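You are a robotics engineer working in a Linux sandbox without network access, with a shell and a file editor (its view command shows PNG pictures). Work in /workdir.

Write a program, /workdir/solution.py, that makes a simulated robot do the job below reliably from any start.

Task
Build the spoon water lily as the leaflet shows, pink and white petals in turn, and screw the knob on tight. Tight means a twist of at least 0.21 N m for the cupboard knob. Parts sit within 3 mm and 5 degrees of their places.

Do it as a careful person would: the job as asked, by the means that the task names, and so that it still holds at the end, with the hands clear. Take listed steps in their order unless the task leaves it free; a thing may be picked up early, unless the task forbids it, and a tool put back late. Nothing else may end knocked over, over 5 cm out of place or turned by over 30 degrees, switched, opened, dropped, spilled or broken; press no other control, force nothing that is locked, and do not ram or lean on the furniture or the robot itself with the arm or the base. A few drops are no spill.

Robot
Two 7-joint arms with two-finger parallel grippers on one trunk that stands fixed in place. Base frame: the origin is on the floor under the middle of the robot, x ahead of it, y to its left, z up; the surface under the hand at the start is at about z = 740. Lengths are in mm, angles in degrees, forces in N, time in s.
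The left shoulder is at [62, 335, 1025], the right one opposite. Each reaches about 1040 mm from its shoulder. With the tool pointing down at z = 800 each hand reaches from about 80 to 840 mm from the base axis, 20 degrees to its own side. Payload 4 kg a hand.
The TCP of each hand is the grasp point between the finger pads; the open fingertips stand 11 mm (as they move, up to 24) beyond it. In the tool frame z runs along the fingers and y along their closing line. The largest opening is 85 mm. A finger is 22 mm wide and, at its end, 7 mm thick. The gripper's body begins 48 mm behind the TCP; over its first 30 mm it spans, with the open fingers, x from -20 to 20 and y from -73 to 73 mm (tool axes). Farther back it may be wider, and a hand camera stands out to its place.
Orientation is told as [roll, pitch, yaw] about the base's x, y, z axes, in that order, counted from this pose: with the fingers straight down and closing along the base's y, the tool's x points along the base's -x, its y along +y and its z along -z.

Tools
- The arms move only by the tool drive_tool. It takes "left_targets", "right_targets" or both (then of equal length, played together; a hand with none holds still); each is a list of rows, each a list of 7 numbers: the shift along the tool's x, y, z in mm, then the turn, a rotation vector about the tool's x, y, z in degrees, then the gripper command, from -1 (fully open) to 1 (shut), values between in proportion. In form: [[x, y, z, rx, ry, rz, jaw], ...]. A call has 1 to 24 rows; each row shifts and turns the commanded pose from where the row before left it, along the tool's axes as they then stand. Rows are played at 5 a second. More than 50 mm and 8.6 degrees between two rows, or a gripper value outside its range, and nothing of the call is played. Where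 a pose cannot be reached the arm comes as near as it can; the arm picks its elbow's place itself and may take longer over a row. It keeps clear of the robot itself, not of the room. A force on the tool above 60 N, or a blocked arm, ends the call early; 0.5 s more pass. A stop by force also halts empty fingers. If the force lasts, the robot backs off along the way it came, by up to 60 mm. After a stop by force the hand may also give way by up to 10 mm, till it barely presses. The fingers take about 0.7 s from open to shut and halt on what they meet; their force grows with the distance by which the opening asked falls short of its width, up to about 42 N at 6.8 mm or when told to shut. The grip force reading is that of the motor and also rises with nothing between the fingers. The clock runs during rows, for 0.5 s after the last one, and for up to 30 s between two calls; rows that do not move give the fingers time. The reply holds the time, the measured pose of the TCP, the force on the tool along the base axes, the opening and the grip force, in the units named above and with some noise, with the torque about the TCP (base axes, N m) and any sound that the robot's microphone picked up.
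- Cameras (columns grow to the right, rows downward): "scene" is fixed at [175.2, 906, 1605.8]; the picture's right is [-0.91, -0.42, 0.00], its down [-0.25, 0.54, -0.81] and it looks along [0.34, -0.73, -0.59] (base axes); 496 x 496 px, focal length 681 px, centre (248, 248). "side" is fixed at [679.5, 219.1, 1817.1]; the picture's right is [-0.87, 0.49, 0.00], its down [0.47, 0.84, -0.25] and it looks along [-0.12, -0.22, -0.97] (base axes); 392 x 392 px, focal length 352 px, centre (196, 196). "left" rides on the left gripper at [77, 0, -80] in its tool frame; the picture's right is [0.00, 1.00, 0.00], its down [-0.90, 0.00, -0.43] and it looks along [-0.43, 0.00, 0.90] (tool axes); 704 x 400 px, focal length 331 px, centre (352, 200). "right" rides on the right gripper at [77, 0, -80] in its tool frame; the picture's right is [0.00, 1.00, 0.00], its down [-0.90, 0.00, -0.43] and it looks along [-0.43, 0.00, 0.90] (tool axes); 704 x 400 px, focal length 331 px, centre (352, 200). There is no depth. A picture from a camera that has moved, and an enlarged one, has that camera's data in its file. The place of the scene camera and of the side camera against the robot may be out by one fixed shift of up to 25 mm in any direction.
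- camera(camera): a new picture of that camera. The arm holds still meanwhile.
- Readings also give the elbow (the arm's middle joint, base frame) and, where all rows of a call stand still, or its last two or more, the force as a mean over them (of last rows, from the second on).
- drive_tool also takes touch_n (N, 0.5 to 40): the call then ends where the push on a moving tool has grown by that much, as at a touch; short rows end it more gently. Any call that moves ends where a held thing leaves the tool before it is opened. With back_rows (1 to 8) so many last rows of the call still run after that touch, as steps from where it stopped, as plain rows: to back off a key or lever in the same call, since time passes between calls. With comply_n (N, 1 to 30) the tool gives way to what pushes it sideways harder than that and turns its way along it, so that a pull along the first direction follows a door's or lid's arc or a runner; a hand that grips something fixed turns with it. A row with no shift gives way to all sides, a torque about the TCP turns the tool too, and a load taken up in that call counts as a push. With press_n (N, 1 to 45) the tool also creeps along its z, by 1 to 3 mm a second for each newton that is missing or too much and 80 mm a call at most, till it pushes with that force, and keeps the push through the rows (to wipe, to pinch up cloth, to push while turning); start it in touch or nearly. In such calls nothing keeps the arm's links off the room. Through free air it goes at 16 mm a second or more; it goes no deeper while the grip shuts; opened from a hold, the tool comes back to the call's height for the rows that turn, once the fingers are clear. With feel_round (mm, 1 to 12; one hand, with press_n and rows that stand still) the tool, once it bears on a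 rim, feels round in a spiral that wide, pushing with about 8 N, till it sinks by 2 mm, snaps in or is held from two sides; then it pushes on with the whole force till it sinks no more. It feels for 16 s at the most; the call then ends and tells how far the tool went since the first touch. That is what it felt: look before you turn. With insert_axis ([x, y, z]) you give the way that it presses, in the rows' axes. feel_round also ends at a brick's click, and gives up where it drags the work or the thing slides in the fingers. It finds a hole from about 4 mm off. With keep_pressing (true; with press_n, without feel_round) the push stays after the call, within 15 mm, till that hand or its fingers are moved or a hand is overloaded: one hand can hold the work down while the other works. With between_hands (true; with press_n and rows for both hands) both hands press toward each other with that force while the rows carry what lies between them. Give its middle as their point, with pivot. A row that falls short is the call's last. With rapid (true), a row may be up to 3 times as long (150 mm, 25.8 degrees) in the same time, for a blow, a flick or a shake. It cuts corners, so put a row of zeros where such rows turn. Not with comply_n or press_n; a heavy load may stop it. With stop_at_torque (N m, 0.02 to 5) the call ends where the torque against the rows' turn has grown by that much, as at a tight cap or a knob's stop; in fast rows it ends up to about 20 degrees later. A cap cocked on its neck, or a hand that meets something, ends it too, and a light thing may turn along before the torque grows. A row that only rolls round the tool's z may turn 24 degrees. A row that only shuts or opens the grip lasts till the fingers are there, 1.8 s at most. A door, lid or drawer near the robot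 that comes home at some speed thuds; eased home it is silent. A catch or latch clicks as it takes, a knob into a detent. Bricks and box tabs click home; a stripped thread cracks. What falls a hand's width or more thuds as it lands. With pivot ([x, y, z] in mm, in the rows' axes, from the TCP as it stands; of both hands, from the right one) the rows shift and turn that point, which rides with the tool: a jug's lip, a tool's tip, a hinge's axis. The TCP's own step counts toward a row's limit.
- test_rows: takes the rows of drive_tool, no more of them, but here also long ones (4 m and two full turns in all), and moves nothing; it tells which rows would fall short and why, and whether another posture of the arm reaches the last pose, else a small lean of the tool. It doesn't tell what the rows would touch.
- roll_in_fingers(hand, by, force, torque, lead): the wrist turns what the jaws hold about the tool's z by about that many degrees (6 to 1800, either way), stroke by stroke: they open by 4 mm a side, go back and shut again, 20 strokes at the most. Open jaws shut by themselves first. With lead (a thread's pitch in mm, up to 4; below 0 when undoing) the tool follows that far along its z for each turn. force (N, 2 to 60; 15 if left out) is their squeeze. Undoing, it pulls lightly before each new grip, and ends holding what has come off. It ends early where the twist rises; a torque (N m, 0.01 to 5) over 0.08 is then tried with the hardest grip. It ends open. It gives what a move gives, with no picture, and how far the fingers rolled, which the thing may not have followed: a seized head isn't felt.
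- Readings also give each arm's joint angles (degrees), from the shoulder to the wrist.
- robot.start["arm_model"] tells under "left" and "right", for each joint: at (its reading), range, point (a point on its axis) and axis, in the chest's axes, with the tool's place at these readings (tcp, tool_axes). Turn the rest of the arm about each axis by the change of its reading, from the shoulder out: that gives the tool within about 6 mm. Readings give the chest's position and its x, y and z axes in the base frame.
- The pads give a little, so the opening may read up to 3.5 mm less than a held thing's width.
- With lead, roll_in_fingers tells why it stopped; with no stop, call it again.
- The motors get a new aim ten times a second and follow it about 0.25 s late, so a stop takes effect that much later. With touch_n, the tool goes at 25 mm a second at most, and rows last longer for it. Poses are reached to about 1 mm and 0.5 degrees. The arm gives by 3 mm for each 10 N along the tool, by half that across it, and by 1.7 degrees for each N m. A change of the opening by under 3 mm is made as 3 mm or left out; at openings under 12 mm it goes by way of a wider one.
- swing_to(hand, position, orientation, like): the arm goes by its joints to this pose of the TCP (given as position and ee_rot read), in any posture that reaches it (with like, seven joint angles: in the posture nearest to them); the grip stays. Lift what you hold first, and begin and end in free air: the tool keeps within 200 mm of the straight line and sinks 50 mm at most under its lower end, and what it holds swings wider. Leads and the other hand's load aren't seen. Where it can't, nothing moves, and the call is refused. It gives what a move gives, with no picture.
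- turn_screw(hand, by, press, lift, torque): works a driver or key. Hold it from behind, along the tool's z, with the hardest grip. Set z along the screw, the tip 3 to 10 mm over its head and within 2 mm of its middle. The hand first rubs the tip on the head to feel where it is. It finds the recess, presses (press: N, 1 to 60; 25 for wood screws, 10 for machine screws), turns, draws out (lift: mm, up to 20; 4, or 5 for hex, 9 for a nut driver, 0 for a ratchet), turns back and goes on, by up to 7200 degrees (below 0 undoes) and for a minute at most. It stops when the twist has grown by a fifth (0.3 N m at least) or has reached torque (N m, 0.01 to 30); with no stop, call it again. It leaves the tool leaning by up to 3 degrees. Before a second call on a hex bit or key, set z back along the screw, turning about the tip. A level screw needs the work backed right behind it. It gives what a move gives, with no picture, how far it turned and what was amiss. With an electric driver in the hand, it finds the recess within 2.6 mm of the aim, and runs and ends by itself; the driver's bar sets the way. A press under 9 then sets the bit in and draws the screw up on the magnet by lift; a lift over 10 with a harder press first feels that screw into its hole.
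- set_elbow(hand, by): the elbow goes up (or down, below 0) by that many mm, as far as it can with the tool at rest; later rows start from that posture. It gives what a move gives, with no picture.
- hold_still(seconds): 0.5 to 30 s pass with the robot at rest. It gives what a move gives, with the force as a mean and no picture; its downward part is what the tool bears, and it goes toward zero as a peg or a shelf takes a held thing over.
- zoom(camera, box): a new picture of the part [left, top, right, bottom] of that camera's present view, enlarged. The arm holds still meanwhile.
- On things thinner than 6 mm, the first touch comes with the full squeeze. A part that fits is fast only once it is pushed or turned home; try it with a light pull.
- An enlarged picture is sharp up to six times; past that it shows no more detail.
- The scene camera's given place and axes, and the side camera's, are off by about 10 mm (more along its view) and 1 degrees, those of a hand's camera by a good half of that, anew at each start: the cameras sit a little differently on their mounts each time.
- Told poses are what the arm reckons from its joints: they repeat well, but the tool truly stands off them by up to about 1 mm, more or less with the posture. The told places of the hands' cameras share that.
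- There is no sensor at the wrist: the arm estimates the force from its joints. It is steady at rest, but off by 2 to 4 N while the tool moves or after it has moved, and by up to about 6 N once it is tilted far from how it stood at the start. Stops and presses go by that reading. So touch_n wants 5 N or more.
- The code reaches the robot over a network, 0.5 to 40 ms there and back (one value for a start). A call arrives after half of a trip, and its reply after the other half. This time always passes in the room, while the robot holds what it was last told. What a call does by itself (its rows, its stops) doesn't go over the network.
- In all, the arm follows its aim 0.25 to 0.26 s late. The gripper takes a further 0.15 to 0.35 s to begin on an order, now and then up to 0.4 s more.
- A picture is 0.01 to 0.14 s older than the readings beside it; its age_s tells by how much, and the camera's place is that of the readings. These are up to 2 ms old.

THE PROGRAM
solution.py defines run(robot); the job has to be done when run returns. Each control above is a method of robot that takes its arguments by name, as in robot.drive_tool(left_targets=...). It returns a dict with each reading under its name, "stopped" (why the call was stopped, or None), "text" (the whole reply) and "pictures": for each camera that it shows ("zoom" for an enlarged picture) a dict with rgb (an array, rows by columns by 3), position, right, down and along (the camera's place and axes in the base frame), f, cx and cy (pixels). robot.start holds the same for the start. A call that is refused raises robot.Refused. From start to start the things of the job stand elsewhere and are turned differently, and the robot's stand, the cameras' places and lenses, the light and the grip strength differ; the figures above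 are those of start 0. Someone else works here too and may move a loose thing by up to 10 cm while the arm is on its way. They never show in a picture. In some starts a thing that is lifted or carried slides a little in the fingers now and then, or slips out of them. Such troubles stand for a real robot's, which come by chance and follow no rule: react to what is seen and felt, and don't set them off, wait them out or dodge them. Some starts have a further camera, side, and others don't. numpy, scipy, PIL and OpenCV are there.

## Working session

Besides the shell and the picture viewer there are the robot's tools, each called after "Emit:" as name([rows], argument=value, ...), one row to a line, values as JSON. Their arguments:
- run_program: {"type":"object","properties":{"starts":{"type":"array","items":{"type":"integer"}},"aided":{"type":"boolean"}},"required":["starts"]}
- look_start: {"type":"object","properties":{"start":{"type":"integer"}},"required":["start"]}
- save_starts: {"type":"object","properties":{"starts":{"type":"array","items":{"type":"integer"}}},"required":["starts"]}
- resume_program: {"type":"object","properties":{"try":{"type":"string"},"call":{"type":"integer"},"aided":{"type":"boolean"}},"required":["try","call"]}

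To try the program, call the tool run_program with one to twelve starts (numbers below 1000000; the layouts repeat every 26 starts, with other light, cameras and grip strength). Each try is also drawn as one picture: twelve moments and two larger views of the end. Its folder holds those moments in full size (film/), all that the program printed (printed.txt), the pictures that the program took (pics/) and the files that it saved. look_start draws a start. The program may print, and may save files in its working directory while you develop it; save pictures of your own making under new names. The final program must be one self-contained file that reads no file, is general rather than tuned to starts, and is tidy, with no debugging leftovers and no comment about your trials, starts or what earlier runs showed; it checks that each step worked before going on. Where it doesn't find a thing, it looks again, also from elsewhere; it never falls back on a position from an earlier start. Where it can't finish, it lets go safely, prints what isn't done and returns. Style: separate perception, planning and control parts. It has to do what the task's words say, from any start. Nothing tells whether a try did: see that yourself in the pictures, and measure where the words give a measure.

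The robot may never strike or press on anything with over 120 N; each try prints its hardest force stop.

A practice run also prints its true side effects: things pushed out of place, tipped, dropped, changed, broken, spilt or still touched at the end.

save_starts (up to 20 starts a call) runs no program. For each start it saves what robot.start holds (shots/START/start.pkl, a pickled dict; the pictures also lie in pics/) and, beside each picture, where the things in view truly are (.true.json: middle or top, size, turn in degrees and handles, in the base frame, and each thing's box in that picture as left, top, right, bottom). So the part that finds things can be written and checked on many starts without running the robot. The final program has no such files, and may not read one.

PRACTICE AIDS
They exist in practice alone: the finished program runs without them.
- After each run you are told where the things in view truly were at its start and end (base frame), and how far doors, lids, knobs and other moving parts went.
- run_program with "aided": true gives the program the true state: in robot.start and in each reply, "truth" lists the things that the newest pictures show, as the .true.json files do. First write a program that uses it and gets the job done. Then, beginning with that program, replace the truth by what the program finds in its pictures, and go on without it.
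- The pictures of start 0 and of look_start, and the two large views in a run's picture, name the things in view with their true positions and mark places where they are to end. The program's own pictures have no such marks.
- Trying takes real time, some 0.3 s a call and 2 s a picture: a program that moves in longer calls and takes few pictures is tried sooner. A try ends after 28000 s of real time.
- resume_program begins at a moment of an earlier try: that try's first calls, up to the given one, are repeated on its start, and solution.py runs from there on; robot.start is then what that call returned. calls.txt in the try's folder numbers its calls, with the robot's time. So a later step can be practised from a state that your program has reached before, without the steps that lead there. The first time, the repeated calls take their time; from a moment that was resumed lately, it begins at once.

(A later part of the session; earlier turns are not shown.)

```bash
cd /workdir; cat src/a_geometry.py src/b_models.py src/d_world.py
```

```text
"""Builds the spoon water lily of the leaflet and screws its knob on tight.

Perception fits models of the parts to the pictures of the hand cameras. Planning chooses a hand, a grasp
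and a seat for each part, and makes room where there is none. Control carries that out and checks it; after
a setback the job goes on from a new look.
"""

import collections
import contextlib
import functools
import itertools
from dataclasses import dataclass, field, replace

import cv2
import numpy as np
from scipy.optimize import least_squares, linear_sum_assignment
from scipy.spatial import ConvexHull
from scipy.spatial.transform import Rotation

# ======================================================================================
# Geometry: poses are 4 x 4 matrices, lengths are in mm, angles in degrees
# ======================================================================================

X, Y, Z = np.eye(3)
TOOL_DOWN = np.diag([-1.0, 1.0, -1.0, 1.0])


def unit(v):
    return v / np.maximum(np.linalg.norm(v, axis=-1, keepdims=True), 1e-9)


def frame(rotation=np.eye(3), origin=(0, 0, 0)):
    pose = np.eye(4)
    pose[:3, :3], pose[:3, 3] = rotation, origin
    return pose


def shift(*xyz):
    return frame(origin=np.ravel(xyz))


def turn(axis, angle=1.0):
    """Turn about an axis by an angle, or by a rotation vector alone."""
    return frame(Rotation.from_rotvec(np.asarray(axis, float) * angle, degrees=True).as_matrix())


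def raised(pose, height):
    return shift(0, 0, height) @ pose


def inverse(pose):
    return frame(pose[:3, :3].T, -pose[:3, :3].T @ pose[:3, 3])


def place(pose, points):
    return np.asarray(points, float) @ pose[:3, :3].T + pose[:3, 3]


def rotation_vector(pose):
    return Rotation.from_matrix(pose[:3, :3]).as_rotvec(degrees=True)


def angle_between(a, b):
    return float(np.degrees(np.arccos(np.clip(unit(a) @ unit(b), -1, 1))))


def heading(v):
    return float(np.degrees(np.arctan2(v[1], v[0])))


def wrap(angle, period=360.0):
    return (angle + period / 2) % period - period / 2


def tilt_of(pose):
    return angle_between(pose[:3, 2], Z)


def blend(a, b, share):
    """The pose that share of the way from a to b."""
    pose = a @ turn(rotation_vector(inverse(a) @ b), share)
    pose[:3, 3] = a[:3, 3] + share * (b[:3, 3] - a[:3, 3])
    return pose


def pose_from_reading(position, angles):
    return frame(Rotation.from_euler("xyz", angles, degrees=True).as_matrix(), position) @ TOOL_DOWN


def reading_from_pose(pose):
    angles = Rotation.from_matrix((pose @ TOOL_DOWN)[:3, :3]).as_euler("xyz", degrees=True)
    return pose[:3, 3].tolist(), angles.tolist()


def ring(radius, z, count=32):
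    angles = np.linspace(0, 2 * np.pi, count, endpoint=False)
    return np.c_[radius * np.cos(angles), radius * np.sin(angles), np.full(count, float(z))]


def corners(xs, ys, zs):
    return np.array(list(itertools.product(xs, ys, zs)), float)


def along_segments(starts, ends, spacing):
    """Evenly spread points on segments, and for each the number of its segment."""
    lengths = np.linalg.norm(ends - starts, axis=1)
    reach = np.r_[0, np.cumsum(lengths)]
    at = np.arange(spacing / 2, reach[-1], spacing)
    index = np.searchsorted(reach, at) - 1
    share = (at - reach[index]) / lengths[index]
    return starts[index] + share[:, None] * (ends - starts)[index], index


class Convex:
    """A convex piece of a solid. Its tag tells what its edges look like; None hides them."""

    def __init__(self, points, tag=None, crease=50.0):
        hull = ConvexHull(points)
        self.tag = tag
        self.points = hull.points[hull.vertices]
        self.planes = np.unique(hull.equations.round(5), axis=0)
        self.middle = (self.points.min(0) + self.points.max(0)) / 2
        self.radius = np.linalg.norm(self.points - self.middle, axis=1).max()
        face, corner = np.nonzero(hull.neighbors > np.arange(len(hull.neighbors))[:, None])
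        sides = np.stack([hull.equations[face], hull.equations[hull.neighbors[face, corner]]], 1)
        bend = np.einsum("ij,ij->i", sides[:, 0, :3], sides[:, 1, :3])
        real = bend < 0.99999
        self.starts = hull.points[hull.simplices[face, (corner + 1) % 3]][real]
        self.ends = hull.points[hull.simplices[face, (corner + 2) % 3]][real]
        self.sides, self.sharp = sides[real], bend[real] < np.cos(np.radians(crease))

    def edges_seen_from(self, eye):
        """Masks of the outline's edges and of the sharp edges that face the eye."""
        facing = self.sides[..., :3] @ eye + self.sides[..., 3] > 0
        return facing[:, 0] != facing[:, 1], facing.all(1) & self.sharp

    def hides(self, points, eye, grow=0.0):
        """Whether the line of sight from each point to the eye passes through this piece."""
        at_point = points @ self.planes[:, :3].T + self.planes[:, 3] - grow
        at_eye = self.planes[:, :3] @ eye + self.planes[:, 3] - grow
        with np.errstate(divide="ignore", invalid="ignore"):
            share = at_point / (at_point - at_eye)
        enters = np.where(at_point > 0, np.where(at_eye > 0, 2.0, share), 0.0).max(1)
        leaves = np.where((at_point <= 0) & (at_eye > 0), share, 1.0).min(1)
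        return enters < leaves

    def distance(self, points):
        """A lower bound of each point's distance from the piece; below 0 inside it."""
        return (points @ self.planes[:, :3].T + self.planes[:, 3]).max(-1)


@dataclass
class Mark:
    """A closed line on a flat face, running anticlockwise about the face's normal."""
    line: np.ndarray
    tag: str = "hole"
    normal: np.ndarray = field(default_factory=lambda: Z)


class Solid:
    """A rigid thing: convex pieces and the marks on them."""

    def __init__(self, pieces, marks=()):
        self.pieces, self.marks = list(pieces), list(marks)
        self.points = np.vstack([piece.points for piece in self.pieces])
        self.middle = (self.points.min(0) + self.points.max(0)) / 2
        self.radius = np.linalg.norm(self.points - self.middle, axis=1).max()

    def hides(self, points, eye, grow=0.0):
        return np.any([piece.hides(points, eye, grow) for piece in self.pieces], axis=0)

    def distance(self, points):
        return np.min([piece.distance(points) for piece in self.pieces], axis=0)

    def visible_edges(self, eye, spacing):
        """Points on the edges that the eye sees: place, direction, outward side and tag."""
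        groups = []
        for piece in self.pieces:
            if piece.tag:
                for chosen, tag in zip(piece.edges_seen_from(eye), (piece.tag, "crease")):
                    if chosen.any():
                        outward = piece.sides[chosen, :, :3].sum(1)
                        groups.append((piece.starts[chosen], piece.ends[chosen], outward, tag, piece))
        for mark in self.marks:
            if unit(eye - mark.line[0]) @ mark.normal > 0.15:
                ends = np.roll(mark.line, -1, axis=0)
                groups.append((mark.line, ends, np.cross(ends - mark.line, mark.normal), mark.tag, None))
        found = [(np.zeros((0, 3)),) * 3 + (np.zeros(0, str),)]
        for starts, ends, outward, tag, owner in groups:
            points, index = along_segments(starts, ends, spacing * (0.6 if owner is None else 1.0))
            seen = np.ones(len(points), bool)
            for piece in self.pieces:
                if piece is not owner and len(self.pieces) > 1:
                    seen &= ~piece.hides(points, eye, -0.05 if owner is None else 0.05)
            index = index[seen]
            found.append((points[seen], unit(ends - starts)[index], unit(outward)[index],
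                          np.full(len(index), tag)))
        return tuple(np.concatenate(column) for column in zip(*found))


# ======================================================================================
# Shapes of the parts and of the hand
# ======================================================================================

def lathe(profile, tag=None, count=32, crease=170.0):
    return Convex(np.vstack([ring(radius, z, count) for radius, z in profile]), tag, crease)


def slot_mark(pose, width):
    """The mouth of a slot whose long side runs along the y axis of the pose."""
    return Mark(place(pose, np.array([[-1, -1, 0], [1, -1, 0], [1, 1, 0], [-1, 1, 0]]) * [1.8, width / 2, 0]))


def underside_mark(radius, z, tag="hole"):
    return Mark(ring(radius, z)[::-1], tag, -Z)


class Hub(Solid):
    """A wooden disc with a ring of slots and a boss. The origin is in its bottom face."""

    FACE = 20.0

    def __init__(self, radius, boss, height, slots, slot_radius, slot_width):
        self.slots = [turn(Z, 360 / slots * k) @ shift(slot_radius, 0, self.FACE) for k in range(slots)]
        pieces = [lathe([(radius - 1, 0), (radius, 1), (radius, self.FACE - 1), (radius - 1, self.FACE)], "wood"),
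                  lathe([(boss, 1), (boss, height - 1), (boss - 1, height)], "wood")]
        bore = [Mark(ring(3.5, height, 24)), underside_mark(3.5, 0)]
        super().__init__(pieces, [slot_mark(slot, slot_width) for slot in self.slots] + bore)


class Spoon(Solid):
    """A spoon as it stands in a slot: the origin is the tang's tip, z runs up the tang and
    the bowl lies toward +x."""

    RISE, THICK = 13.5, 2.8

    def __init__(self, colour, width, bend, stem, waist, bowl):
        (waist_at, waist_width), (bowl_at, length, breadth, depth, proud) = waist, bowl
        self.width, self.bend, self.bowl_size = width, bend, (length, breadth)
        self.stem = shift(0, 0, bend) @ turn(Y, -self.RISE)
        self.bowl = self.stem @ shift(bowl_at + length / 2, 0, proud)
        wide, thick = [-width / 2, width / 2], [-self.THICK / 2, self.THICK / 2]
        narrow = [-waist_width / 2, waist_width / 2]
        tang = np.vstack([corners([-0.5, 0.5], [1.6 - width / 2, width / 2 - 1.6], [0]),
                          corners(thick, wide, [2.7, bend - 1.0]),
                          place(self.stem, corners([0.8, 1.4], wide, thick[1:]))])
        root = np.vstack([corners([1.1], wide, thick), corners([waist_at + 0.2], narrow, thick)])
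        neck = np.vstack([corners([stem], wide, thick), corners([waist_at - 0.2], narrow, thick)])
        egg = ring(1, 0, 28)
        egg[:, 1] *= 1 - 0.15 * egg[:, 0]
        egg *= [length / 2, breadth / 2, 0]
        shell = [egg] + [egg * share - [0, 0, 1.5 + depth * (1 - share ** 2)] for share in (1, 0.75, 0.4)]
        super().__init__([Convex(tang, "steel"), Convex(place(self.stem, root), "steel"),
                          Convex(place(self.stem, neck), "steel"),
                          Convex(place(self.bowl, np.vstack(shell)), colour)])


def rack_solid(length, columns, pitch, slot_width):
    places = [shift(x, (k - (columns - 1) / 2) * pitch, RACK_HEIGHT) for k in range(columns) for x in (-12, 12)]
    block = corners([-40, 40], [-length / 2, length / 2], [0, RACK_HEIGHT])
    return Solid([Convex(block, "grey")], [slot_mark(pose, slot_width) for pose in places])


def tin_solid():
    """A fluted wall round a floor with a hole."""
    rim = ring(1, TIN_HEIGHT, 160)
    rim[:, :2] *= 56.0 + 1.1 * np.cos(np.linspace(0, 40 * np.pi, 160, endpoint=False))[:, None]
    stave = [(r, side * r * 0.268, z) for r, z in ((42, 0), (43, 0), (52, 15.3), (53, 15.3)) for side in (-1, 1)]
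    wall = [Convex(place(turn(Z, angle), stave)) for angle in range(0, 360, 30)]
    marks = [Mark(rim, "green"), Mark(ring(43.2, TIN_FLOOR, 48), "plain"), Mark(ring(3.5, TIN_FLOOR, 24), "plain")]
    return Solid(wall + [lathe([(43, 0), (43, TIN_FLOOR - 0.2)], count=12)], marks)


def knob_solid():
    """Eight lobes on a short foot."""
    profile = [(7.6, 6), (16.1, 11.8), (16.2, 19.5), (11.6, 24.8), (2, KNOB_HEIGHT)]
    bar = np.vstack([ring(radius, z, 24) * [1, 0.62, 1] for radius, z in profile])
    return Solid([Convex(place(turn(Z, angle), bar), "orange", 170) for angle in np.arange(22.5, 180, 45)]
                 + [lathe([(9, 0), (9, 1.6), (6.5, 6.5)], "orange")])


def leaflet_solid():
    """A leaning board on a prop. The origin is under the middle of its lower edge."""
    board = place(shift(0, 0, 9) @ turn(Y, 31), corners([0, 2], [-210, 210], [0, 297]))
    prop = np.vstack([board + [3, 0, -2], corners([5, 190], [-210, 210], [0, 7])]) * [1, 0.995, 1]
    return Solid([Convex(board, "paper", 170), Convex(prop)])


TABLE = 740.0
ROOM = np.array([[100.0, -900.0], [1100.0, 900.0]])
ROD_TOP, STAND_SEAT, RACK_HEIGHT = 111.0, 22.0, 22.5
TIN_FLOOR, TIN_HEIGHT, DISC_HEIGHT, KNOB_HEIGHT = 2.0, 16.0, 12.3, 26.0

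SOUP_SPOON = dict(width=10.0, bend=20.0, stem=28.6, waist=(15.5, 7.1), bowl=(25.5, 55.8, 37.6, 7.5, 1.0))
SHAPES = {
    "stand": Solid([lathe([(59.7, 0), (59.7, 10.5), (56.4, 13)], "black", 48), lathe([(25, 2), (25, STAND_SEAT)]),
                    lathe([(3, 5), (3, ROD_TOP - 1.2), (1.8, ROD_TOP)], "steel", 12)]),
    "tin": tin_solid(),
    "large hub": Hub(38.0, 15.0, 32.0, 8, 30.0, 11.0),
    "small hub": Hub(28.0, 12.0, 43.0, 6, 20.0, 9.0),
    "disc": Solid([lathe([(26, 0), (26, DISC_HEIGHT - 1.1), (24.9, DISC_HEIGHT)], "yellow", 48)],
                  [Mark(ring(3.5, DISC_HEIGHT, 24), "plain"), underside_mark(3.5, DISC_HEIGHT - 1.6, "plain"),
                   underside_mark(24.5, 0)]),
    "knob": knob_solid(),
    "pink spoon": Spoon("pink", **SOUP_SPOON),
    "white spoon": Spoon("white", **SOUP_SPOON),
    "teaspoon": Spoon("purple", 8.0, 19.3, 20.9, (11.8, 5.6), (18.0, 41.5, 27.9, 5.3, 0.7)),
    "long rack": rack_solid(230, 4, 60, 11),
    "short rack": rack_solid(146, 3, 52, 9),
    "leaflet": leaflet_solid(),
    "finished lily": Solid([lathe([(112, 0), (112, 70), (26, 130)])]),
}

CAMERA_MOUNT = shift(77, 0, -80) @ turn(Y, -25.4) @ turn(Z, 90)
WIDEST = 85.0


def fingertip(opening):
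    """How far the fingertips stand beyond the TCP; they swing forward as they close."""
    return float(np.sqrt(57.5 ** 2 - (opening / 2 - 5.6) ** 2) - 33.0)


def prism(half_depth, outline):
    return np.array([(x, y, z) for x in (-half_depth, half_depth) for y, z in outline], float)


@functools.cache
def fingers_solid(opening):
    inner, tip = opening / 2, fingertip(opening)
    swing = opening / WIDEST
    one_side = [corners([-11, 11], [inner, inner + 7], [tip - 38, tip]),
                prism(8, [(inner + 6, tip - 7), (inner + 10, tip - 7), (inner + 13, tip - 15),
                          (inner + 13, tip - 40), (inner + 6, tip - 40)]),
                prism(15, [(inner + 1, tip - 38), (inner + 14, tip - 36), (inner + 33, tip - 41),
                           (65 + 5 * swing, -58 - 25 * swing), (58 + 5 * swing, -72 - 21 * swing), (30, -88)]),
                prism(20, [(inner + 2, tip - 50), (inner + 13, tip - 44), (20, -84), (7, -78)])]
    return Solid([Convex(points * [1, side, 1]) for points in one_side for side in (-1, 1)])


HAND_BODY = Solid([
    Convex(prism(15, [(-17, -48), (17, -48), (-42, -80), (42, -80), (-36, -97), (36, -97)])),
    lathe([(40, -96), (40, -260)], count=12), lathe([(45, -250), (62, -290), (62, -330), (45, -360)], count=12),
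    Convex(corners([-56, -30], [-17, 17], [-119, -78])),
    Convex(place(CAMERA_MOUNT, corners([-20, 20], [-15, 15], [-29, -3]))),
    Convex(np.vstack([corners([35], [-8, 8], [-125, -113]), corners([72], [-8, 8], [-109, -97])])),
    Convex(corners([30, 81], [-46, 46], [-161, -135]))])


# ======================================================================================
# Perception: what is known of the table
# ======================================================================================

class World:
    """The loose things, the lily as far as it is built, and what else stands in the way."""

    def __init__(self):
        self.fixed, self.loose, self.lily, self.ground = [], [], [], Ground()
        self.held = None        # the thing in the fingers, in the tool's frame
        self.vanished = []      # things that a new look did not find at their places
        self.moved = collections.defaultdict(lambda: np.zeros(3))       # how far the hands have moved each kind

    @property
    def things(self):
        return self.fixed + self.loose + self.lily

    @property
    def crown(self):
        """The topmost of the parts on the rod."""
        return [thing for thing in self.lily if "spoon" not in thing.kind][-1]

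    def others(self, *things):
        return [thing for thing in self.things if thing not in things]

    def lying(self, *kinds):
        return [thing for thing in self.loose if thing.kind in kinds]

    def built(self, *kinds):
        return [thing for thing in self.lily if thing.kind in kinds]

    def petals_of(self, part):
        return [thing for thing in self.lily if "spoon" in thing.kind and hub_for(thing.kind) == part.kind]

    def forget(self, thing):
        self.loose = [other for other in self.loose if other is not thing]

    def missing(self):
        known = [thing.kind for thing in [*self.things, self.held] if thing]
        return [kind for kind, looks in LOOKS.items() if known.count(kind) < looks.count]

    def survey(self, views):
        """Takes in views that cover the whole table."""
        self.fixed = find_leaflet(views) or self.fixed
        self.review(views)
        self.ground.measure(views, self.things)

    def review(self, views):
        """Follows the things in new views: forgets those that have left, and adds those newly seen."""
        if self.lily and self.seen_at(self.crown, views) is None:
            self.follow_lily(views)
        for thing in list(self.loose):
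            pose = self.seen_at(thing, views)
            if pose is None:
                self.loose.remove(thing)
                self.vanished.append(thing)
            elif gap_between(thing, pose) > 4:
                thing.pose = settled(thing.kind, pose)
        kinds = self.missing()
        if kinds:
            found = [(thing, view) for view in views for thing, view in sightings(view, kinds, self.things)
                     if not self.may_deceive(thing)]
            for thing in merged(found, views, self.things):
                self.loose.append(thing)
                self.ground.explain(thing)

    def may_deceive(self, thing):
        """Whether a doubtful sighting is at a place where such sightings have come to nothing."""
        return thing.score < SURE and sum(other.kind == thing.kind and np.linalg.norm(other.centre - thing.centre) < 60
                                          for other in self.vanished) > 2

    def seen_at(self, thing, views):
        """A thing's pose as far as the views tell, or None if it is no longer at its place."""
        others = as_obstacles(self.others(thing))
        views = [view for view in views if view.shows(thing.points, others).mean() > 0.8]
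        if not views:
            return thing.pose
        fit = fit_solid(thing.solid, thing.pose, views, lying_slack(thing, 1.5), (2, 1.2, 0.9), others, 2.0)
        return fit.pose if fit.score > 0.4 and gap_between(thing, fit.pose) < 7 else None

    def follow_lily(self, views, load=()):
        """Looks for the lily round its last place; returns whether it is found."""
        crown = self.crown
        spots = [spot for spot, _ in TopView(views, crown.centre[2]).spot(crown.kind, LOOKS[crown.kind].outline)
                 if np.linalg.norm(spot - crown.centre) < 140]
        guesses = [shift(spot - crown.centre) @ crown.pose @ turn(Z, angle - LOOKS[crown.kind].turns[-1] / 2)
                   for spot in spots[:3] for angle in LOOKS[crown.kind].turns]
        fit = best_fit(crown.solid, [crown.pose, *guesses], views, lying_slack(crown, 4), (5, 2, 1.2, 0.8),
                       [*as_obstacles(self.others(*self.lily)), *load])
        if fit.score > FOUND:
            alike = len(crown.solid.slots) if self.petals_of(crown) else 1
            motions = [fit.pose @ turn(Z, 360 / alike * k) @ inverse(crown.pose) for k in range(alike)]
            motion = max(motions, key=lambda motion: self.petals_seen(motion, views))
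            for thing in self.lily:
                thing.pose = motion @ thing.pose
        return fit.score > FOUND

    def petals_seen(self, motion, views):
        """How often a petal shows its colour at the place where this motion of the lily takes it."""
        return sum(has_colour(petal.kind, view, motion @ petal.pose, LOOKS[petal.kind].outline)
                   for petal in self.petals_of(self.crown) for view in views)

    def move_lily(self, part, pose):
        """The lily follows one of its parts to a new place; a hub's petals also turn with it."""
        riders = [part, *self.petals_of(part)]
        turned, moved = pose @ inverse(part.pose), shift((pose - part.pose)[:3, 3])
        for thing in self.lily:
            thing.pose = (turned if thing in riders else moved) @ thing.pose
```

```bash
cd /workdir; cat src/f_plan.py
```

```text
# ======================================================================================
# Planning: room for the hand
# ======================================================================================

def surface_points(piece, spacing):
    points = [piece.points]
    for a, b, c in piece.points[ConvexHull(piece.points).simplices]:
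        count = int(np.linalg.norm([a - b, b - c, c - a], axis=1).max() / spacing) + 1
        u, v = np.nonzero(np.add.outer(range(count + 1), range(count + 1)) <= count)
        points.append(a + np.outer(u / count, b - a) + np.outer(v / count, c - a))
    points = np.vstack(points)
    return points[np.unique((points / spacing).round(), axis=0, return_index=True)[1]]


@functools.cache
def hand_points(opening, coarse=False):
    """Points all over the hand; they lie closest at the fingertips."""
    points = []
    for piece in fingers_solid(opening).pieces + HAND_BODY.pieces:
        spacing = 20.0 if coarse else np.interp(piece.middle[2], [-200, -40, 0], [10, 6, 2.5])
        points += [piece.points, surface_points(piece, spacing)]
    return np.vstack(points).astype(np.float32)


def forearm_points(joints):
    """Points under the forearm, for each set of joint places."""
    axis = np.linspace(joints[:, 3], joints[:, 5], 4, axis=1)
    return (axis[:, :, None] + corners([-30, 30], [-30, 30], [-40])).reshape(len(joints), -1, 3)


MAP = Grid(*ROOM, 1.0)


@functools.lru_cache(maxsize=200)
def relief(kind, pose):
    """The height of a thing over the cells that it covers: a window of the map for each piece."""
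    pose, windows = np.reshape(pose, (4, 4)), []
    for piece in SHAPES[kind].pieces:
        points = place(pose, piece.points)
        first, last = MAP.cells(points.min(0)), MAP.cells(points.max(0)) + 1
        cells = Grid(MAP.low + first, MAP.low + last, 1.0).points(0.0)
        planes = piece.planes @ inverse(pose)
        upward = np.where(np.abs(planes[:, 2]) < 1e-6, 1e-6, planes[:, 2])
        levels = -(cells @ planes[:, :3].T + planes[:, 3]) / upward
        top, bottom = levels[..., upward > 0].min(2), levels[..., upward < 0].max(2)
        windows.append((tuple(map(slice, first, last)), np.where(top > bottom, top - TABLE, 0)))
    return windows


class Heights:
    """How high things stand over each cell of the table. A hand that is clear of these heights
    can go straight up."""

    NONE, TIGHT, FAIR, ROOMY, WIDE = (0, -0.5), (1, 0.8), (3, 2.0), (7, 4.0), (30, 20.0)  # margins: aside, above
    CROWDING = ((ROOMY, 0.0), (FAIR, 0.4), (TIGHT, 1.2), (NONE, 8.0))

    def __init__(self, ground, things):
        self.top = cv2.resize(ground.heights, MAP.shape[::-1], interpolation=cv2.INTER_NEAREST)
        for thing in things:
            for window, heights in relief(thing.kind, tuple(thing.pose.flat)):
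                np.maximum(self.top[window], heights, out=self.top[window])
        self.grown = {}

    def with_margin(self, margin):
        if margin not in self.grown:
            sideways, upward = margin
            shape = cv2.MORPH_ELLIPSE if 1 < sideways < 5 else cv2.MORPH_RECT
            top = cv2.dilate(self.top, cv2.getStructuringElement(shape, (2 * sideways + 1,) * 2))
            self.grown[margin] = TABLE + np.where(top > 0, top + upward, 1.0)
        return self.grown[margin]

    def room(self):
        """How far each cell is from anything that stands on the table."""
        return cv2.distanceTransform((self.top == 0).astype(np.uint8), cv2.DIST_L2, 5)

    def clears(self, points, margin):
        """Whether all points along the last but one axis are free."""
        cells = MAP.cells(points)
        return (points[..., 2] > self.with_margin(margin)[cells[..., 0], cells[..., 1]]).all(-1)

    def crowding(self, tools, points):
        """For each tool pose: 0 with room to spare, more with less room, and inf with none."""
        costs = []
        for tool in np.asarray(tools, np.float32):
            placed = points @ tool[:3, :3].T + tool[:3, 3]
            costs.append(next((cost for margin, cost in self.CROWDING if self.clears(placed, margin)), np.inf))
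        return np.array(costs, float)


# ======================================================================================
# Planning: ways to hold the parts, and their seats
# ======================================================================================

@dataclass(eq=False)
class Grasp:
    tool: np.ndarray            # in the thing's frame
    width: float
    opening: float              # on the way in
    cost: float
    firm: bool = True           # good for building the part in
    axial: bool = False         # the fingers slide on along their own length, not from above

    def backed(self, tool, distance):
        return tool @ shift(0, 0, -distance) if self.axial else raised(tool, distance)


def pinch(point, width, pitch, past, roll=0.0):
    """Both tool poses that close along y with the fingertips some way past a point."""
    lean = shift(point) @ turn(X, roll) @ turn(Y, pitch)
    return [lean @ turn(Z, side) @ TOOL_DOWN @ shift(0, 0, past - fingertip(width)) for side in (0, 180)]


def spoon_grasps(spoon):
    """By the stem for the slot; only to move a spoon, also askew, by the bend, the tang or the bowl."""
    width, (length, breadth) = spoon.width, spoon.bowl_size
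    usual, opening, grasps = 0.85 * width - 1, width + 8, []
    for along, pitch, roll in itertools.product(usual + np.array([-2, 0, 1.5, 3.5, 6]), range(-60, 61, 5),
                                                (0, -15, 15, -30, 30)):
        firm = roll == 0 and -30 <= pitch <= 45
        if firm or (along == usual and pitch % 10 == 0):
            cost = abs(pitch - 5) / 50 + abs(along - usual) / 15 + abs(roll) / 12
            grasps += [Grasp(tool, width, opening, cost, firm)
                       for tool in pinch(place(spoon.stem, along * X), width, pitch, 3.5 + abs(roll) / 9, roll)]
    for along, pitch, roll in itertools.product((-8, -5, 0), range(-70, 61, 10), (0, -20, 20)):
        grasps += [Grasp(tool, width, opening, 0.4 + abs(pitch) / 100 + abs(roll) / 12 + (along < -6), False)
                   for tool in pinch(place(spoon.stem, along * X), width, pitch, 5.5 - along / 3 + abs(roll) / 9, roll)]
    for pitch in range(130, 300, 5):
        grasps += [Grasp(tool, width, opening, 0.5, False) for tool in pinch(8 * Z, width, pitch, 4.0)]
    pads = surface_points(Convex(corners([-11, 11], [-width, width], fingertip(width) - np.array([0, 40]))), 2.0)
    grasps = [grasp for grasp in grasps if spoon.pieces[-1].distance(place(grasp.tool, pads)).min() > -0.3]
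    for pitch in range(-45, 30, 10):
        grasps += [Grasp(tool, breadth, breadth + 8, 2.5 + abs(pitch + 15) / 30, False)
                   for tool in pinch(place(spoon.bowl, -0.06 * length * X), breadth, pitch, 5.0)]
    return grasps


def round_grasps(width, depth, turns, firm_lean=30):
    """Across a round part, with the lowest corner of the pads at about that depth."""
    grasps = []
    for angle, lean in itertools.product(turns, range(-40, 41, 10)):
        aside = np.clip(lean / 4, -6, 6)
        point = (depth + (11 - abs(aside)) * abs(np.sin(np.radians(lean)))) * Z
        tool = turn(Z, angle) @ pinch(point, width, lean, 0.0)[0] @ shift(aside, 0, 0)
        grasps.append(Grasp(tool, width, width + 12, abs(lean) / 40, abs(lean) <= firm_lean))
    return grasps


def righting_grasps(width, height, turns):
    """Across a round part from any side, to set it upright again."""
    return [Grasp(turn(Z, angle) @ pinch(height * Z, width, lean, past)[0] @ shift(aside, 0, 0), width,
                  min(width + 12, WIDEST), 1 + abs(wrap(lean)) / 40 + abs(aside) / 16 - past / 10, False)
            for angle, lean, past, aside in itertools.product(turns, range(48, 314, 5), (2, 6), (-8, 0, 8))]


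def rod_grasps():
    """As low as the parts on the rod allow."""
    return [Grasp(turn(Z, angle) @ pinch(height * Z, 6, lean, 0.0)[0], 6.0, 18.0, height / 50 + abs(lean) / 40, False)
            for angle, height, lean in itertools.product(range(0, 360, 30), (51, 62, 75, 101, 104), (0, -10, 10))]


def rack_grasps(length):
    return [Grasp(turn(Z, 90) @ tool, 80.0, WIDEST, abs(along) / 100 + abs(lean) / 30, False)
            for along, lean in itertools.product(np.linspace(12 - length / 2, length / 2 - 12, 9), (0, -20, 20))
            for tool in pinch([along, 0, 10], 80, lean, 0.0)]


def tin_grasps():
    """By the sloping wall."""
    return [Grasp(turn(Z, angle) @ shift(50.4, 0, 9.0) @ turn(Y, 33.0) @ TOOL_DOWN @ turn(Z, side)
                  @ shift(0, 0, -fingertip(9)), 4.0, 12.0, 0.0, axial=True)
            for angle in range(0, 360, 18) for side in (-90, 90)]


@functools.cache
def grasps_of(kind):
    if "spoon" in kind:
        return spoon_grasps(SHAPES[kind])
    around, lobes = range(0, 360, 30), range(0, 360, 45)
    flats = np.add(around, 7.5)     # a boss that is gripped between its flats turns in the fingers
    return {"tin": tin_grasps,
            "large hub": lambda: round_grasps(30, 23, flats, 20) + righting_grasps(76, 10, around),
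            "small hub": lambda: round_grasps(24, 29, flats) + round_grasps(24, 35, flats, -1)
            + righting_grasps(56, 10, around),
            "disc": lambda: round_grasps(52, 4.5, around, 20) + righting_grasps(52, 6, around),
            "knob": lambda: round_grasps(31, 10, lobes, 0) + righting_grasps(31, 15.5, lobes),
            "stand": rod_grasps,
            "long rack": lambda: rack_grasps(230),
            "short rack": lambda: rack_grasps(146)}[kind]()


def firm_grasps(kind):
    return [grasp for grasp in grasps_of(kind) if grasp.firm]


def pushers(thing, way, level):
    """Ways to set the shut fingers down behind a spoon's bowl or bend, at a height over the table.
    Their leading edge must be too low to ride over what it meets."""
    tips = corners([-11, 11], [-7, 7], [fingertip(0)])
    leans = np.vstack([np.zeros(3), *(ring(angle, 0, 8) for angle in (9, 18, 36, 52))])
    across, grasps = np.cross(Z, way), []
    for aim, aside in itertools.product([thing.centre, place(thing.pose, thing.solid.bend * Z)], (0, -7, 7)):
        points = thing.points[thing.points[:, 2] > TABLE + level + 1] - (aim + aside * across) * [1, 1, 0]
        points = points[np.abs(points @ across) < 13]
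        if not len(points):
            continue
        first = (points @ way).min()
        met = points[points @ way < first + 10, 2].max()
        for lean, yaw in itertools.product(leans, range(0, 360, 90)):
            tool = turn(lean) @ turn(Z, heading(way) + yaw) @ TOOL_DOWN
            foot = place(tool, tips)
            spot = aim + (aside - (foot @ across).mean()) * across + (first - 6 - (foot @ way).max()) * way
            tool[:3, 3] = *spot[:2], TABLE + level - foot[:, 2].min()
            if place(tool, tips)[np.argsort(foot @ way)[2:], 2].max() < met - 2:
                cost = np.linalg.norm(lean) / 30 + abs(aside) / 12 + (0.3 if yaw % 180 == 0 else 0)
                grasps.append(Grasp(inverse(thing.pose) @ tool, 0.0, 0.0, cost, False))
    return grasps


@dataclass(eq=False)
class Seat:
    """Where a part is to end; it comes straight down to there from some height."""
    pose: np.ndarray
    rise: float
    entry: float = 0.0          # the height at which it begins to go in
    base: Thing = None          # the thing that takes it
    slot: int = None
    cost: float = 0.0


STEPS = (["stand"], ["tin"], ["large hub"], ["pink spoon", "white spoon"], ["small hub"], ["teaspoon"],
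         ["disc"], ["knob"])
PARTS = sum(STEPS, [])
SPOONS = [kind for kind in PARTS if "spoon" in kind]
STACK = {"tin": 22.0, "large hub": 24.0, "small hub": 56.0, "disc": 89.7, "knob": 109.0}
KNOB_TRAVEL, KNOB_LEAD = 6.0, 1.0
SLOT_DEPTHS = {"large hub": 16.0, "small hub": 14.3}


def slot_seat(hub, slot):
    depth = SLOT_DEPTHS[hub.kind]
    return Seat(hub.pose @ hub.solid.slots[slot] @ shift(0, 0, -depth), 40.0, depth, hub, slot)


def slot_of(spoon, hub):
    return int(np.argmin([np.linalg.norm((hub.pose @ slot - spoon.pose)[:3, 3]) for slot in hub.solid.slots]))


def white_heading(world):
    """The way in which a white petal points; a slot of the small hub is to stand in line with one."""
    hub, = world.built("large hub")
    return heading((hub.pose @ hub.solid.slots[slot_of(world.built("white spoon")[0], hub)])[:, 0])


def misalignment(world):
    """By how much the small hub has to be turned."""
    hub, = world.built("small hub")
    return wrap(white_heading(world) - heading(hub.pose[:, 0]), 30)


def seats_for(kind, world):
    """The places in the lily that may take a part now."""
    if "spoon" in kind:
        hub, = world.built(hub_for(kind))
        taken = {slot_of(spoon, hub): spoon.kind for spoon in world.petals_of(hub)}
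        return [slot_seat(hub, slot) for slot in range(len(hub.solid.slots)) if slot not in taken and (
            kind == "teaspoon" or all(((slot - other) % 2 == 0) == (kind == its) for other, its in taken.items()))]
    stand, = world.built("stand")
    first = white_heading(world) if kind == "small hub" else 0.0
    entry = ROD_TOP - STACK[kind]
    return [Seat(shift(stand.pose[:3, 3] + STACK[kind] * Z) @ turn(Z, first + angle), entry + 12, entry, stand)
            for angle in range(0, 360, 30)]


# ======================================================================================
# Planning: which hand takes which part, and where it puts it
# ======================================================================================

PARKED = {"left": np.array([300.0, 380, 960]), "right": np.array([300.0, -380, 960])}
LILY_PULLS = np.vstack([ring(length, 0, 12) for length in (25, 45, 70, 100, 130)])


@dataclass
class Pick:
    hand: str
    thing: Thing
    grasp: Grasp
    seats: list                 # where the thing is wanted
    direct: bool                # or else it is first put down somewhere better
    cost: float
    pull: np.ndarray = None     # if given, the thing is not lifted but dragged by this much


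class Planner:
    """Costs are small numbers for easy moves, and inf for what can't be done."""

    STEEPEST = 64.0             # the tool's greatest lean
    RACK_PLAY = 32.0            # how far a rack may be moved in all
    WORKABLE, PUSH, DETOUR, SHOVE = 3.0, 4.5, 6.0, 6.0

    def __init__(self, world, arms):
        self.world, self.arms = world, arms
        self.failures = {hand: [] for hand in arms}     # tool poses at which something went wrong
        self.lily_costs = {}

    def heights(self, *without):
        return Heights(self.world.ground, self.world.others(*without))

    def final_heights(self, *without):
        """The same, with the lily as large as it will be."""
        finished = [Thing("finished lily", thing.pose) for thing in self.world.things if thing.kind == "stand"]
        return Heights(self.world.ground, self.world.others(*without) + finished)
< truncated lines 315-378 >
...d np.isfinite(costs).all():
                hubs = [raised(stand, STACK["small hub"]) @ turn(Z, angle) for angle in range(0, 360, 15)]
                grasps, slots = firm_grasps("teaspoon"), [slot_seat(Thing("small hub", hub), 0) for hub in hubs]
                placing = self.seat_costs(grasps, slots, heights).min(0)
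                costs += list((placing.T + [grasp.cost for grasp in grasps]).min(1))
            self.lily_costs[case] = max(costs)
        return self.lily_costs[case]

    def stand_pick(self):
        """The next move to get the lily to where the hands can work all round it; None if it is there,
        or can't be brought there."""
        if self.lily_cost() < self.WORKABLE:
            return None
        pulls = [pull for pull in LILY_PULLS if pull[0] < 1 and self.lily_cost(pull) < self.WORKABLE]
        return self.lily_move(sorted(pulls, key=lambda pull: self.lily_cost(pull) + np.linalg.norm(pull) / 60), 0.0)

    def lily_move(self, pulls, cost, spared=None):
        """The first of these moves of the lily that can be made, or the clearing of its way; or None."""
        stand, lasting = self.world.lily[0], self.lasting_heights()
        outline = place(stand.pose, np.vstack([ring(60, 2, 90), ring(105, 46, 60)]))
        for pull in pulls:
            swept = (outline + np.linspace(8 * unit(pull), pull, 8)[:, None]).reshape(-1, 3)
            if lasting.clears(swept, Heights.TIGHT) and self.lily_cost(pull) < max(self.WORKABLE, self.lily_cost()):
                blocking = [thing for thing in self.world.lying(*PARTS) if thing is not spared
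                            and not Heights(self.world.ground, [thing]).clears(swept, Heights.FAIR)]
                pick = (self.detour(blocking[0], [], False) if blocking
                        else self.drag_by(stand, grasps_of("stand"), pull, cost, self.world.lily))
                if pick:
                    return pick
        return None

    def lining_pick(self):
        """A way to grip the small hub on the rod if it has to be turned; or None."""
        hub = self.world.crown
        if hub.kind != "small hub" or abs(misalignment(self.world)) < 3:
            return None
        grasps = grasps_of(hub.kind)
        costs = self.pick_costs(hub, grasps, self.heights(hub))
        hand, grasp = np.unravel_index(costs.argmin(), costs.shape)
        return Pick(list(self.arms)[hand], hub, grasps[grasp], [], False, costs.min()) if costs.min() < 4 else None

    def clearing_pick(self):
        """A way to move a part aside that the petals would hem in; or None."""
        for thing in self.world.lying(*PARTS):
            if np.linalg.norm(thing.middle - self.world.lily[0].middle) < 200:
                now, then = (self.pick_costs(thing, firm_grasps(thing.kind), heights(thing)).min()
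                             for heights in (self.heights, self.final_heights))
                pick = (then > now + 0.8 or then > 3) and self.detour(thing, [])
                if pick:
                    return pick
        return None

    def next_pick(self, kinds, busy):
        """The best part of these kinds to take next, so that the later ones can be placed as well."""
        things = self.world.lying(*kinds)
        grasps = firm_grasps(kinds[0])
        allowed = {kind: seats_for(kind, self.world) for kind in kinds}
        seats = list({(seat.slot if seat.slot is not None else seat): seat
                      for kind in kinds for seat in allowed[kind]}.values())
        placing = self.seat_costs(grasps, seats, self.heights())
        change = np.array([0.0 if hand == busy else 0.3 for hand in self.arms])[:, None]
        totals = np.array([(self.pick_costs(thing, grasps, self.heights(thing)) + change)[..., None] + placing
                           for thing in things])
        direct = totals.min((1, 2))
        costs = np.minimum(direct, np.minimum(placing.min((0, 1)), 100) + self.DETOUR)
        pairs = self.assignment(things, seats, allowed, costs)
        for row, column in sorted(pairs, key=lambda pair: costs[pair]):
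            thing, seat, cost = things[row], seats[column], costs[row, column]
            if cost == direct[row, column]:
                hand, grasp = np.unravel_index(totals[row, ..., column].argmin(), placing.shape[:2])
                return Pick(list(self.arms)[hand], thing, grasps[grasp], [seat], True, cost)
            pick = self.detour(thing, seats if seat.slot is None else [seat])
            if pick:
                return pick
        return None

    @staticmethod
    def assignment(things, seats, allowed, costs):
        """Pairs of a part and a seat. Petals of two colours may begin at the even or the odd slots."""
        options = []
        for parity in (0, 1):
            fitting = np.array([[seat.slot is None or (
                seat.slot in [other.slot for other in allowed[thing.kind]]
                and (len(allowed) == 1 or (seat.slot % 2 == parity) == (thing.kind == "pink spoon")))
                for seat in seats] for thing in things])
            table = np.where(fitting, costs, 1e4)
            pairs = list(zip(*linear_sum_assignment(table)))
            options.append((sum(table[pair] for pair in pairs), [pair for pair in pairs if fitting[pair]]))
        return min(options)[1]

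    def free_spots(self, radius, heights, count=4):
        """Bare places of the table that both hands reach well."""
        room = heights.room[::10, ::10]
        points = Grid(*ROOM, 10.0).points(TABLE) - [4.5, 4.5, 0]
        merit = np.minimum(room, radius + 60) - 0.2 * np.linalg.norm(points[..., :2] - [480, 0], axis=2)
        merit[(room < radius + 10) | (self.world.ground.inset(points) < 130)] = -np.inf
        spots = []
        while len(spots) < count and np.isfinite(merit.max()):
            spots.append(points[np.unravel_index(merit.argmax(), merit.shape)])
            merit[np.linalg.norm(points - spots[-1], axis=2) < 110] = -np.inf
        return spots

    def rests(self, kind, tips, grasps, wanted, moved):
        """Ways to put a part down, with what it then costs to bring it to a wanted seat by one of the grasps.
        Let go with any of the tips, it comes to lie with the first one."""
        placing = self.seat_costs(grasps, wanted, self.heights(moved)).min(2) if wanted else np.inf
        if np.isinf(placing).all():
            placing = np.zeros((len(self.arms), len(grasps)))
        useful = np.unique(np.argsort(placing + [grasp.cost for grasp in grasps], axis=1)[:, :12])
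        heights, seats = self.final_heights(moved), []
        for spot, angle in itertools.product(self.free_spots(SHAPES[kind].radius, heights), range(0, 360, 45)):
            poses = [turn(Z, angle) @ tip for tip in tips]
            poses = [shift(*(spot - place(pose, SHAPES[kind].middle))[:2], -height_over_table(kind, pose)) @ pose
                     for pose in poses]
            picking = self.pick_costs(Thing(kind, poses[0]), [grasps[k] for k in useful], heights)
            cost = (picking + placing[:, useful]).min()
            seats += [Seat(pose, 35.0, cost=cost + angle_between(pose[:3, 2], poses[0][:3, 2]) / 20) for pose in poses]
        return seats

    def resting_seats(self, kind, wanted, moved=None):
        """Sets of ways to put a part down, the best set first: upright; for a round part, so askew that it
        falls upright; and toppled, but with room to be turned over."""
        def pitched(*pitches, spins=(0,)):
            return [turn(Y, pitch) @ turn(Z, spin) for pitch in pitches for spin in spins]

        def from_above(pitch):
            return [grasp for grasp in grasps_of(kind) if (turn(Y, pitch) @ grasp.tool)[2, 2] < -0.55]

        tips = pitched(25, 5, 50, 72, 88) if "spoon" in kind else pitched(0)
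        upright = self.rests(kind, tips, firm_grasps(kind), wanted, moved)
        yield upright
        if "spoon" in kind:
            steep = [seat for seat in upright[:80] if tilt_of(seat.pose) > 60]
            yield self.rests(kind, pitched(193.5, 170, 215), from_above(193.5), steep, moved)
        else:
            spins = range(0, 360, 45 if kind == "knob" else 30)
            yield self.rests(kind, tips + pitched(20, 45, 56, 61, 66, spins=spins), firm_grasps(kind), wanted, moved)
            for pitch in LOOKS[kind].topples:
                yield self.rests(kind, pitched(pitch, spins=spins), from_above(pitch), [], moved)

    def detour(self, thing, wanted, may_shove=True):
        """The best way to move a part that can't be brought to its seat as it lies; or None."""
        grasps = grasps_of(thing.kind)
        picking = self.pick_costs(thing, grasps, self.heights(thing))
        picks = self.relays(thing, picking, wanted)
        hemmed_in = not picks or (picking - [grasp.cost for grasp in grasps]).min() > 2
        if "spoon" in thing.kind and (hemmed_in or picking.min() > 1.5):
            picks += self.pushes(thing)
        if hemmed_in and may_shove and all(pick.cost > self.SHOVE for pick in picks):
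            picks += self.shoves(thing)
        return min(picks, key=lambda pick: pick.cost, default=None)

    def shoves(self, thing):
        """Ways to move a neighbour away from a part that it hems in: the lily, a rack or another part."""
        def gap(group, pull=np.zeros(3)):
            cells = MAP.cells(thing.points[::3] - pull)
            return rooms[group][cells[:, 0], cells[:, 1]].min()

        groups = [tuple(self.world.lily)] + [(other,) for other in self.world.loose if other is not thing]
        rooms = {group: Heights(Ground(), group).room for group in groups
                 if np.linalg.norm(group[0].middle - thing.middle) < 230}
        picks = []
        for group in (group for group in rooms if gap(group) < 45):
            other, freed = group[0], self.pick_costs(thing, grasps_of(thing.kind), self.heights(thing, *group)).min()
            cost = self.SHOVE + min(freed, 6) / 2
            if other.kind == "stand":
                away = [pull for pull in LILY_PULLS if gap(group, pull) > gap(group) + 15]
                away.sort(key=lambda pull: 0.2 * np.linalg.norm(pull) - min(gap(group, pull), 60))
                pick = self.lily_move(away, cost - 2, thing)
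            elif "rack" in other.kind:
                away = [pull for pull in ring(25, 0, 12) if gap(group, pull) > gap(group) + 12]
                pick = self.rack_move(other, sorted(away, key=lambda pull: -gap(group, pull)), cost - 1)
            else:
                pick = self.detour(other, [], False)
            picks += [replace(pick, cost=max(pick.cost, cost))] if pick else []
        return picks

    def rack_move(self, rack, pulls, cost):
        """The first of these small moves of a rack that can be made; or None."""
        others = self.heights(rack, *self.world.lying(*SPOONS), *self.world.lily[1:])
        outline = place(rack.pose, surface_points(rack.solid.pieces[0], 8.0) * [1, 1, 0] + 2 * Z)
        allowed = (pull for pull in pulls if np.linalg.norm(self.world.moved[rack.kind] + pull) < self.RACK_PLAY
                   and others.clears(outline + pull, Heights.TIGHT))
        return next(filter(None, (self.drag_by(rack, grasps_of(rack.kind), pull, cost) for pull in allowed)), None)

    def relays(self, thing, picking, wanted):
        """For each hand the best way to take a part and put it down better."""
        grasps, heights, picks = grasps_of(thing.kind), self.heights(thing), []
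        for rests in self.resting_seats(thing.kind, wanted, thing) if np.isfinite(picking.min()) else []:
            for row, hand in enumerate(self.arms):
                best = [k for k in np.argsort(picking[row]) if np.isfinite(picking[row, k])]
                for some in (best[first:first + 10] for first in range(0, len(best), 10)):
                    placing = self.seat_costs([grasps[k] for k in some], rests, heights, [hand])
                    costs = picking[row, some] + placing[row].min(1)
                    if np.isfinite(costs.min()):
                        picks.append(Pick(hand, thing, grasps[some[costs.argmin()]], wanted, False, costs.min()))
                        break
            if picks:
                break
        return picks

    def pushes(self, thing):
        """Ways to push a spoon that is hemmed in over the table, to where it has more room."""
        def merit(pull):
            cells = MAP.cells(spine + pull)
            return (min(room[cells[:, 0], cells[:, 1]].min(), 55) - 0.1 * np.linalg.norm(pull) - 0.05 * pull[0]
                    + 0.3 * min(self.world.ground.inset(thing.centre + pull) - 130, 0))

        def is_free(pull):
            return low.clears(spine + np.linspace(10 * unit(pull), pull, 20)[:, None], Heights.NONE).all()

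        bend = place(thing.pose, thing.solid.bend * Z)
        spine = np.vstack([np.linspace(bend, thing.centre + 0.3 * (thing.centre - bend), 6),
                           place(thing.pose, [2, 0, thing.solid.bend / 2])])
        spine[:, 2] = np.maximum(spine[:, 2] + 2, TABLE + 8)
        room = self.final_heights(thing).room
        low, picks = self.heights(*self.world.lying(*SPOONS), *self.world.lily[1:]), []
        pulls = [max(filter(is_free, np.outer((30, 50, 75, 100, 130), way)), key=merit, default=0 * way)
                 for way in ring(1, 0, 32)]
        for pull in sorted(pulls, key=merit, reverse=True):
            cost = self.PUSH + (50 - merit(pull)) / 25
            if merit(pull) > merit(0 * pull) + 3 and all(cost + 0.5 < pick.cost for pick in picks):
                grasps = [grasp for level in (2.0, RACK_HEIGHT + 2) for grasp in pushers(thing, unit(pull), level)]
                picks += filter(None, [grasps and self.drag_by(thing, grasps, pull + 6 * unit(pull), cost)])
        return picks

    def drag_by(self, thing, grasps, pull, cost, riders=()):
        """The best of these grasps for one pull or push; or None."""
        heights, opening = self.heights(thing, *riders), grasps[0].opening
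        tools, body = thing.pose @ np.array([grasp.tool for grasp in grasps]), hand_points(round(opening))
        crowding = self.heights(thing if opening else None).crowding(tools, body)
        for share in np.linspace(1, 0, 7):
            free = crowding < 5
            crowding[free] = np.maximum(crowding[free], heights.crowding(shift(share * pull) @ tools[free], body))
        costs = crowding + [cost + grasp.cost for grasp in grasps]
        best = [k for k in np.argsort(costs)[:60] if crowding[k] < 5]
        if not best:
            return None
        strains = [self.descents(ends, opening, 35.0, heights) - heights.crowding(ends, body)
                   for ends in (tools[best], shift(pull) @ tools[best])]
        costs = costs[best] + np.mean(strains, axis=0)
        hand, grasp = np.unravel_index(costs.argmin(), costs.shape)
        if np.isfinite(costs.min()):
            return Pick(list(self.arms)[hand], thing, grasps[best[grasp]], [], False, costs.min(), pull)
        return None
```

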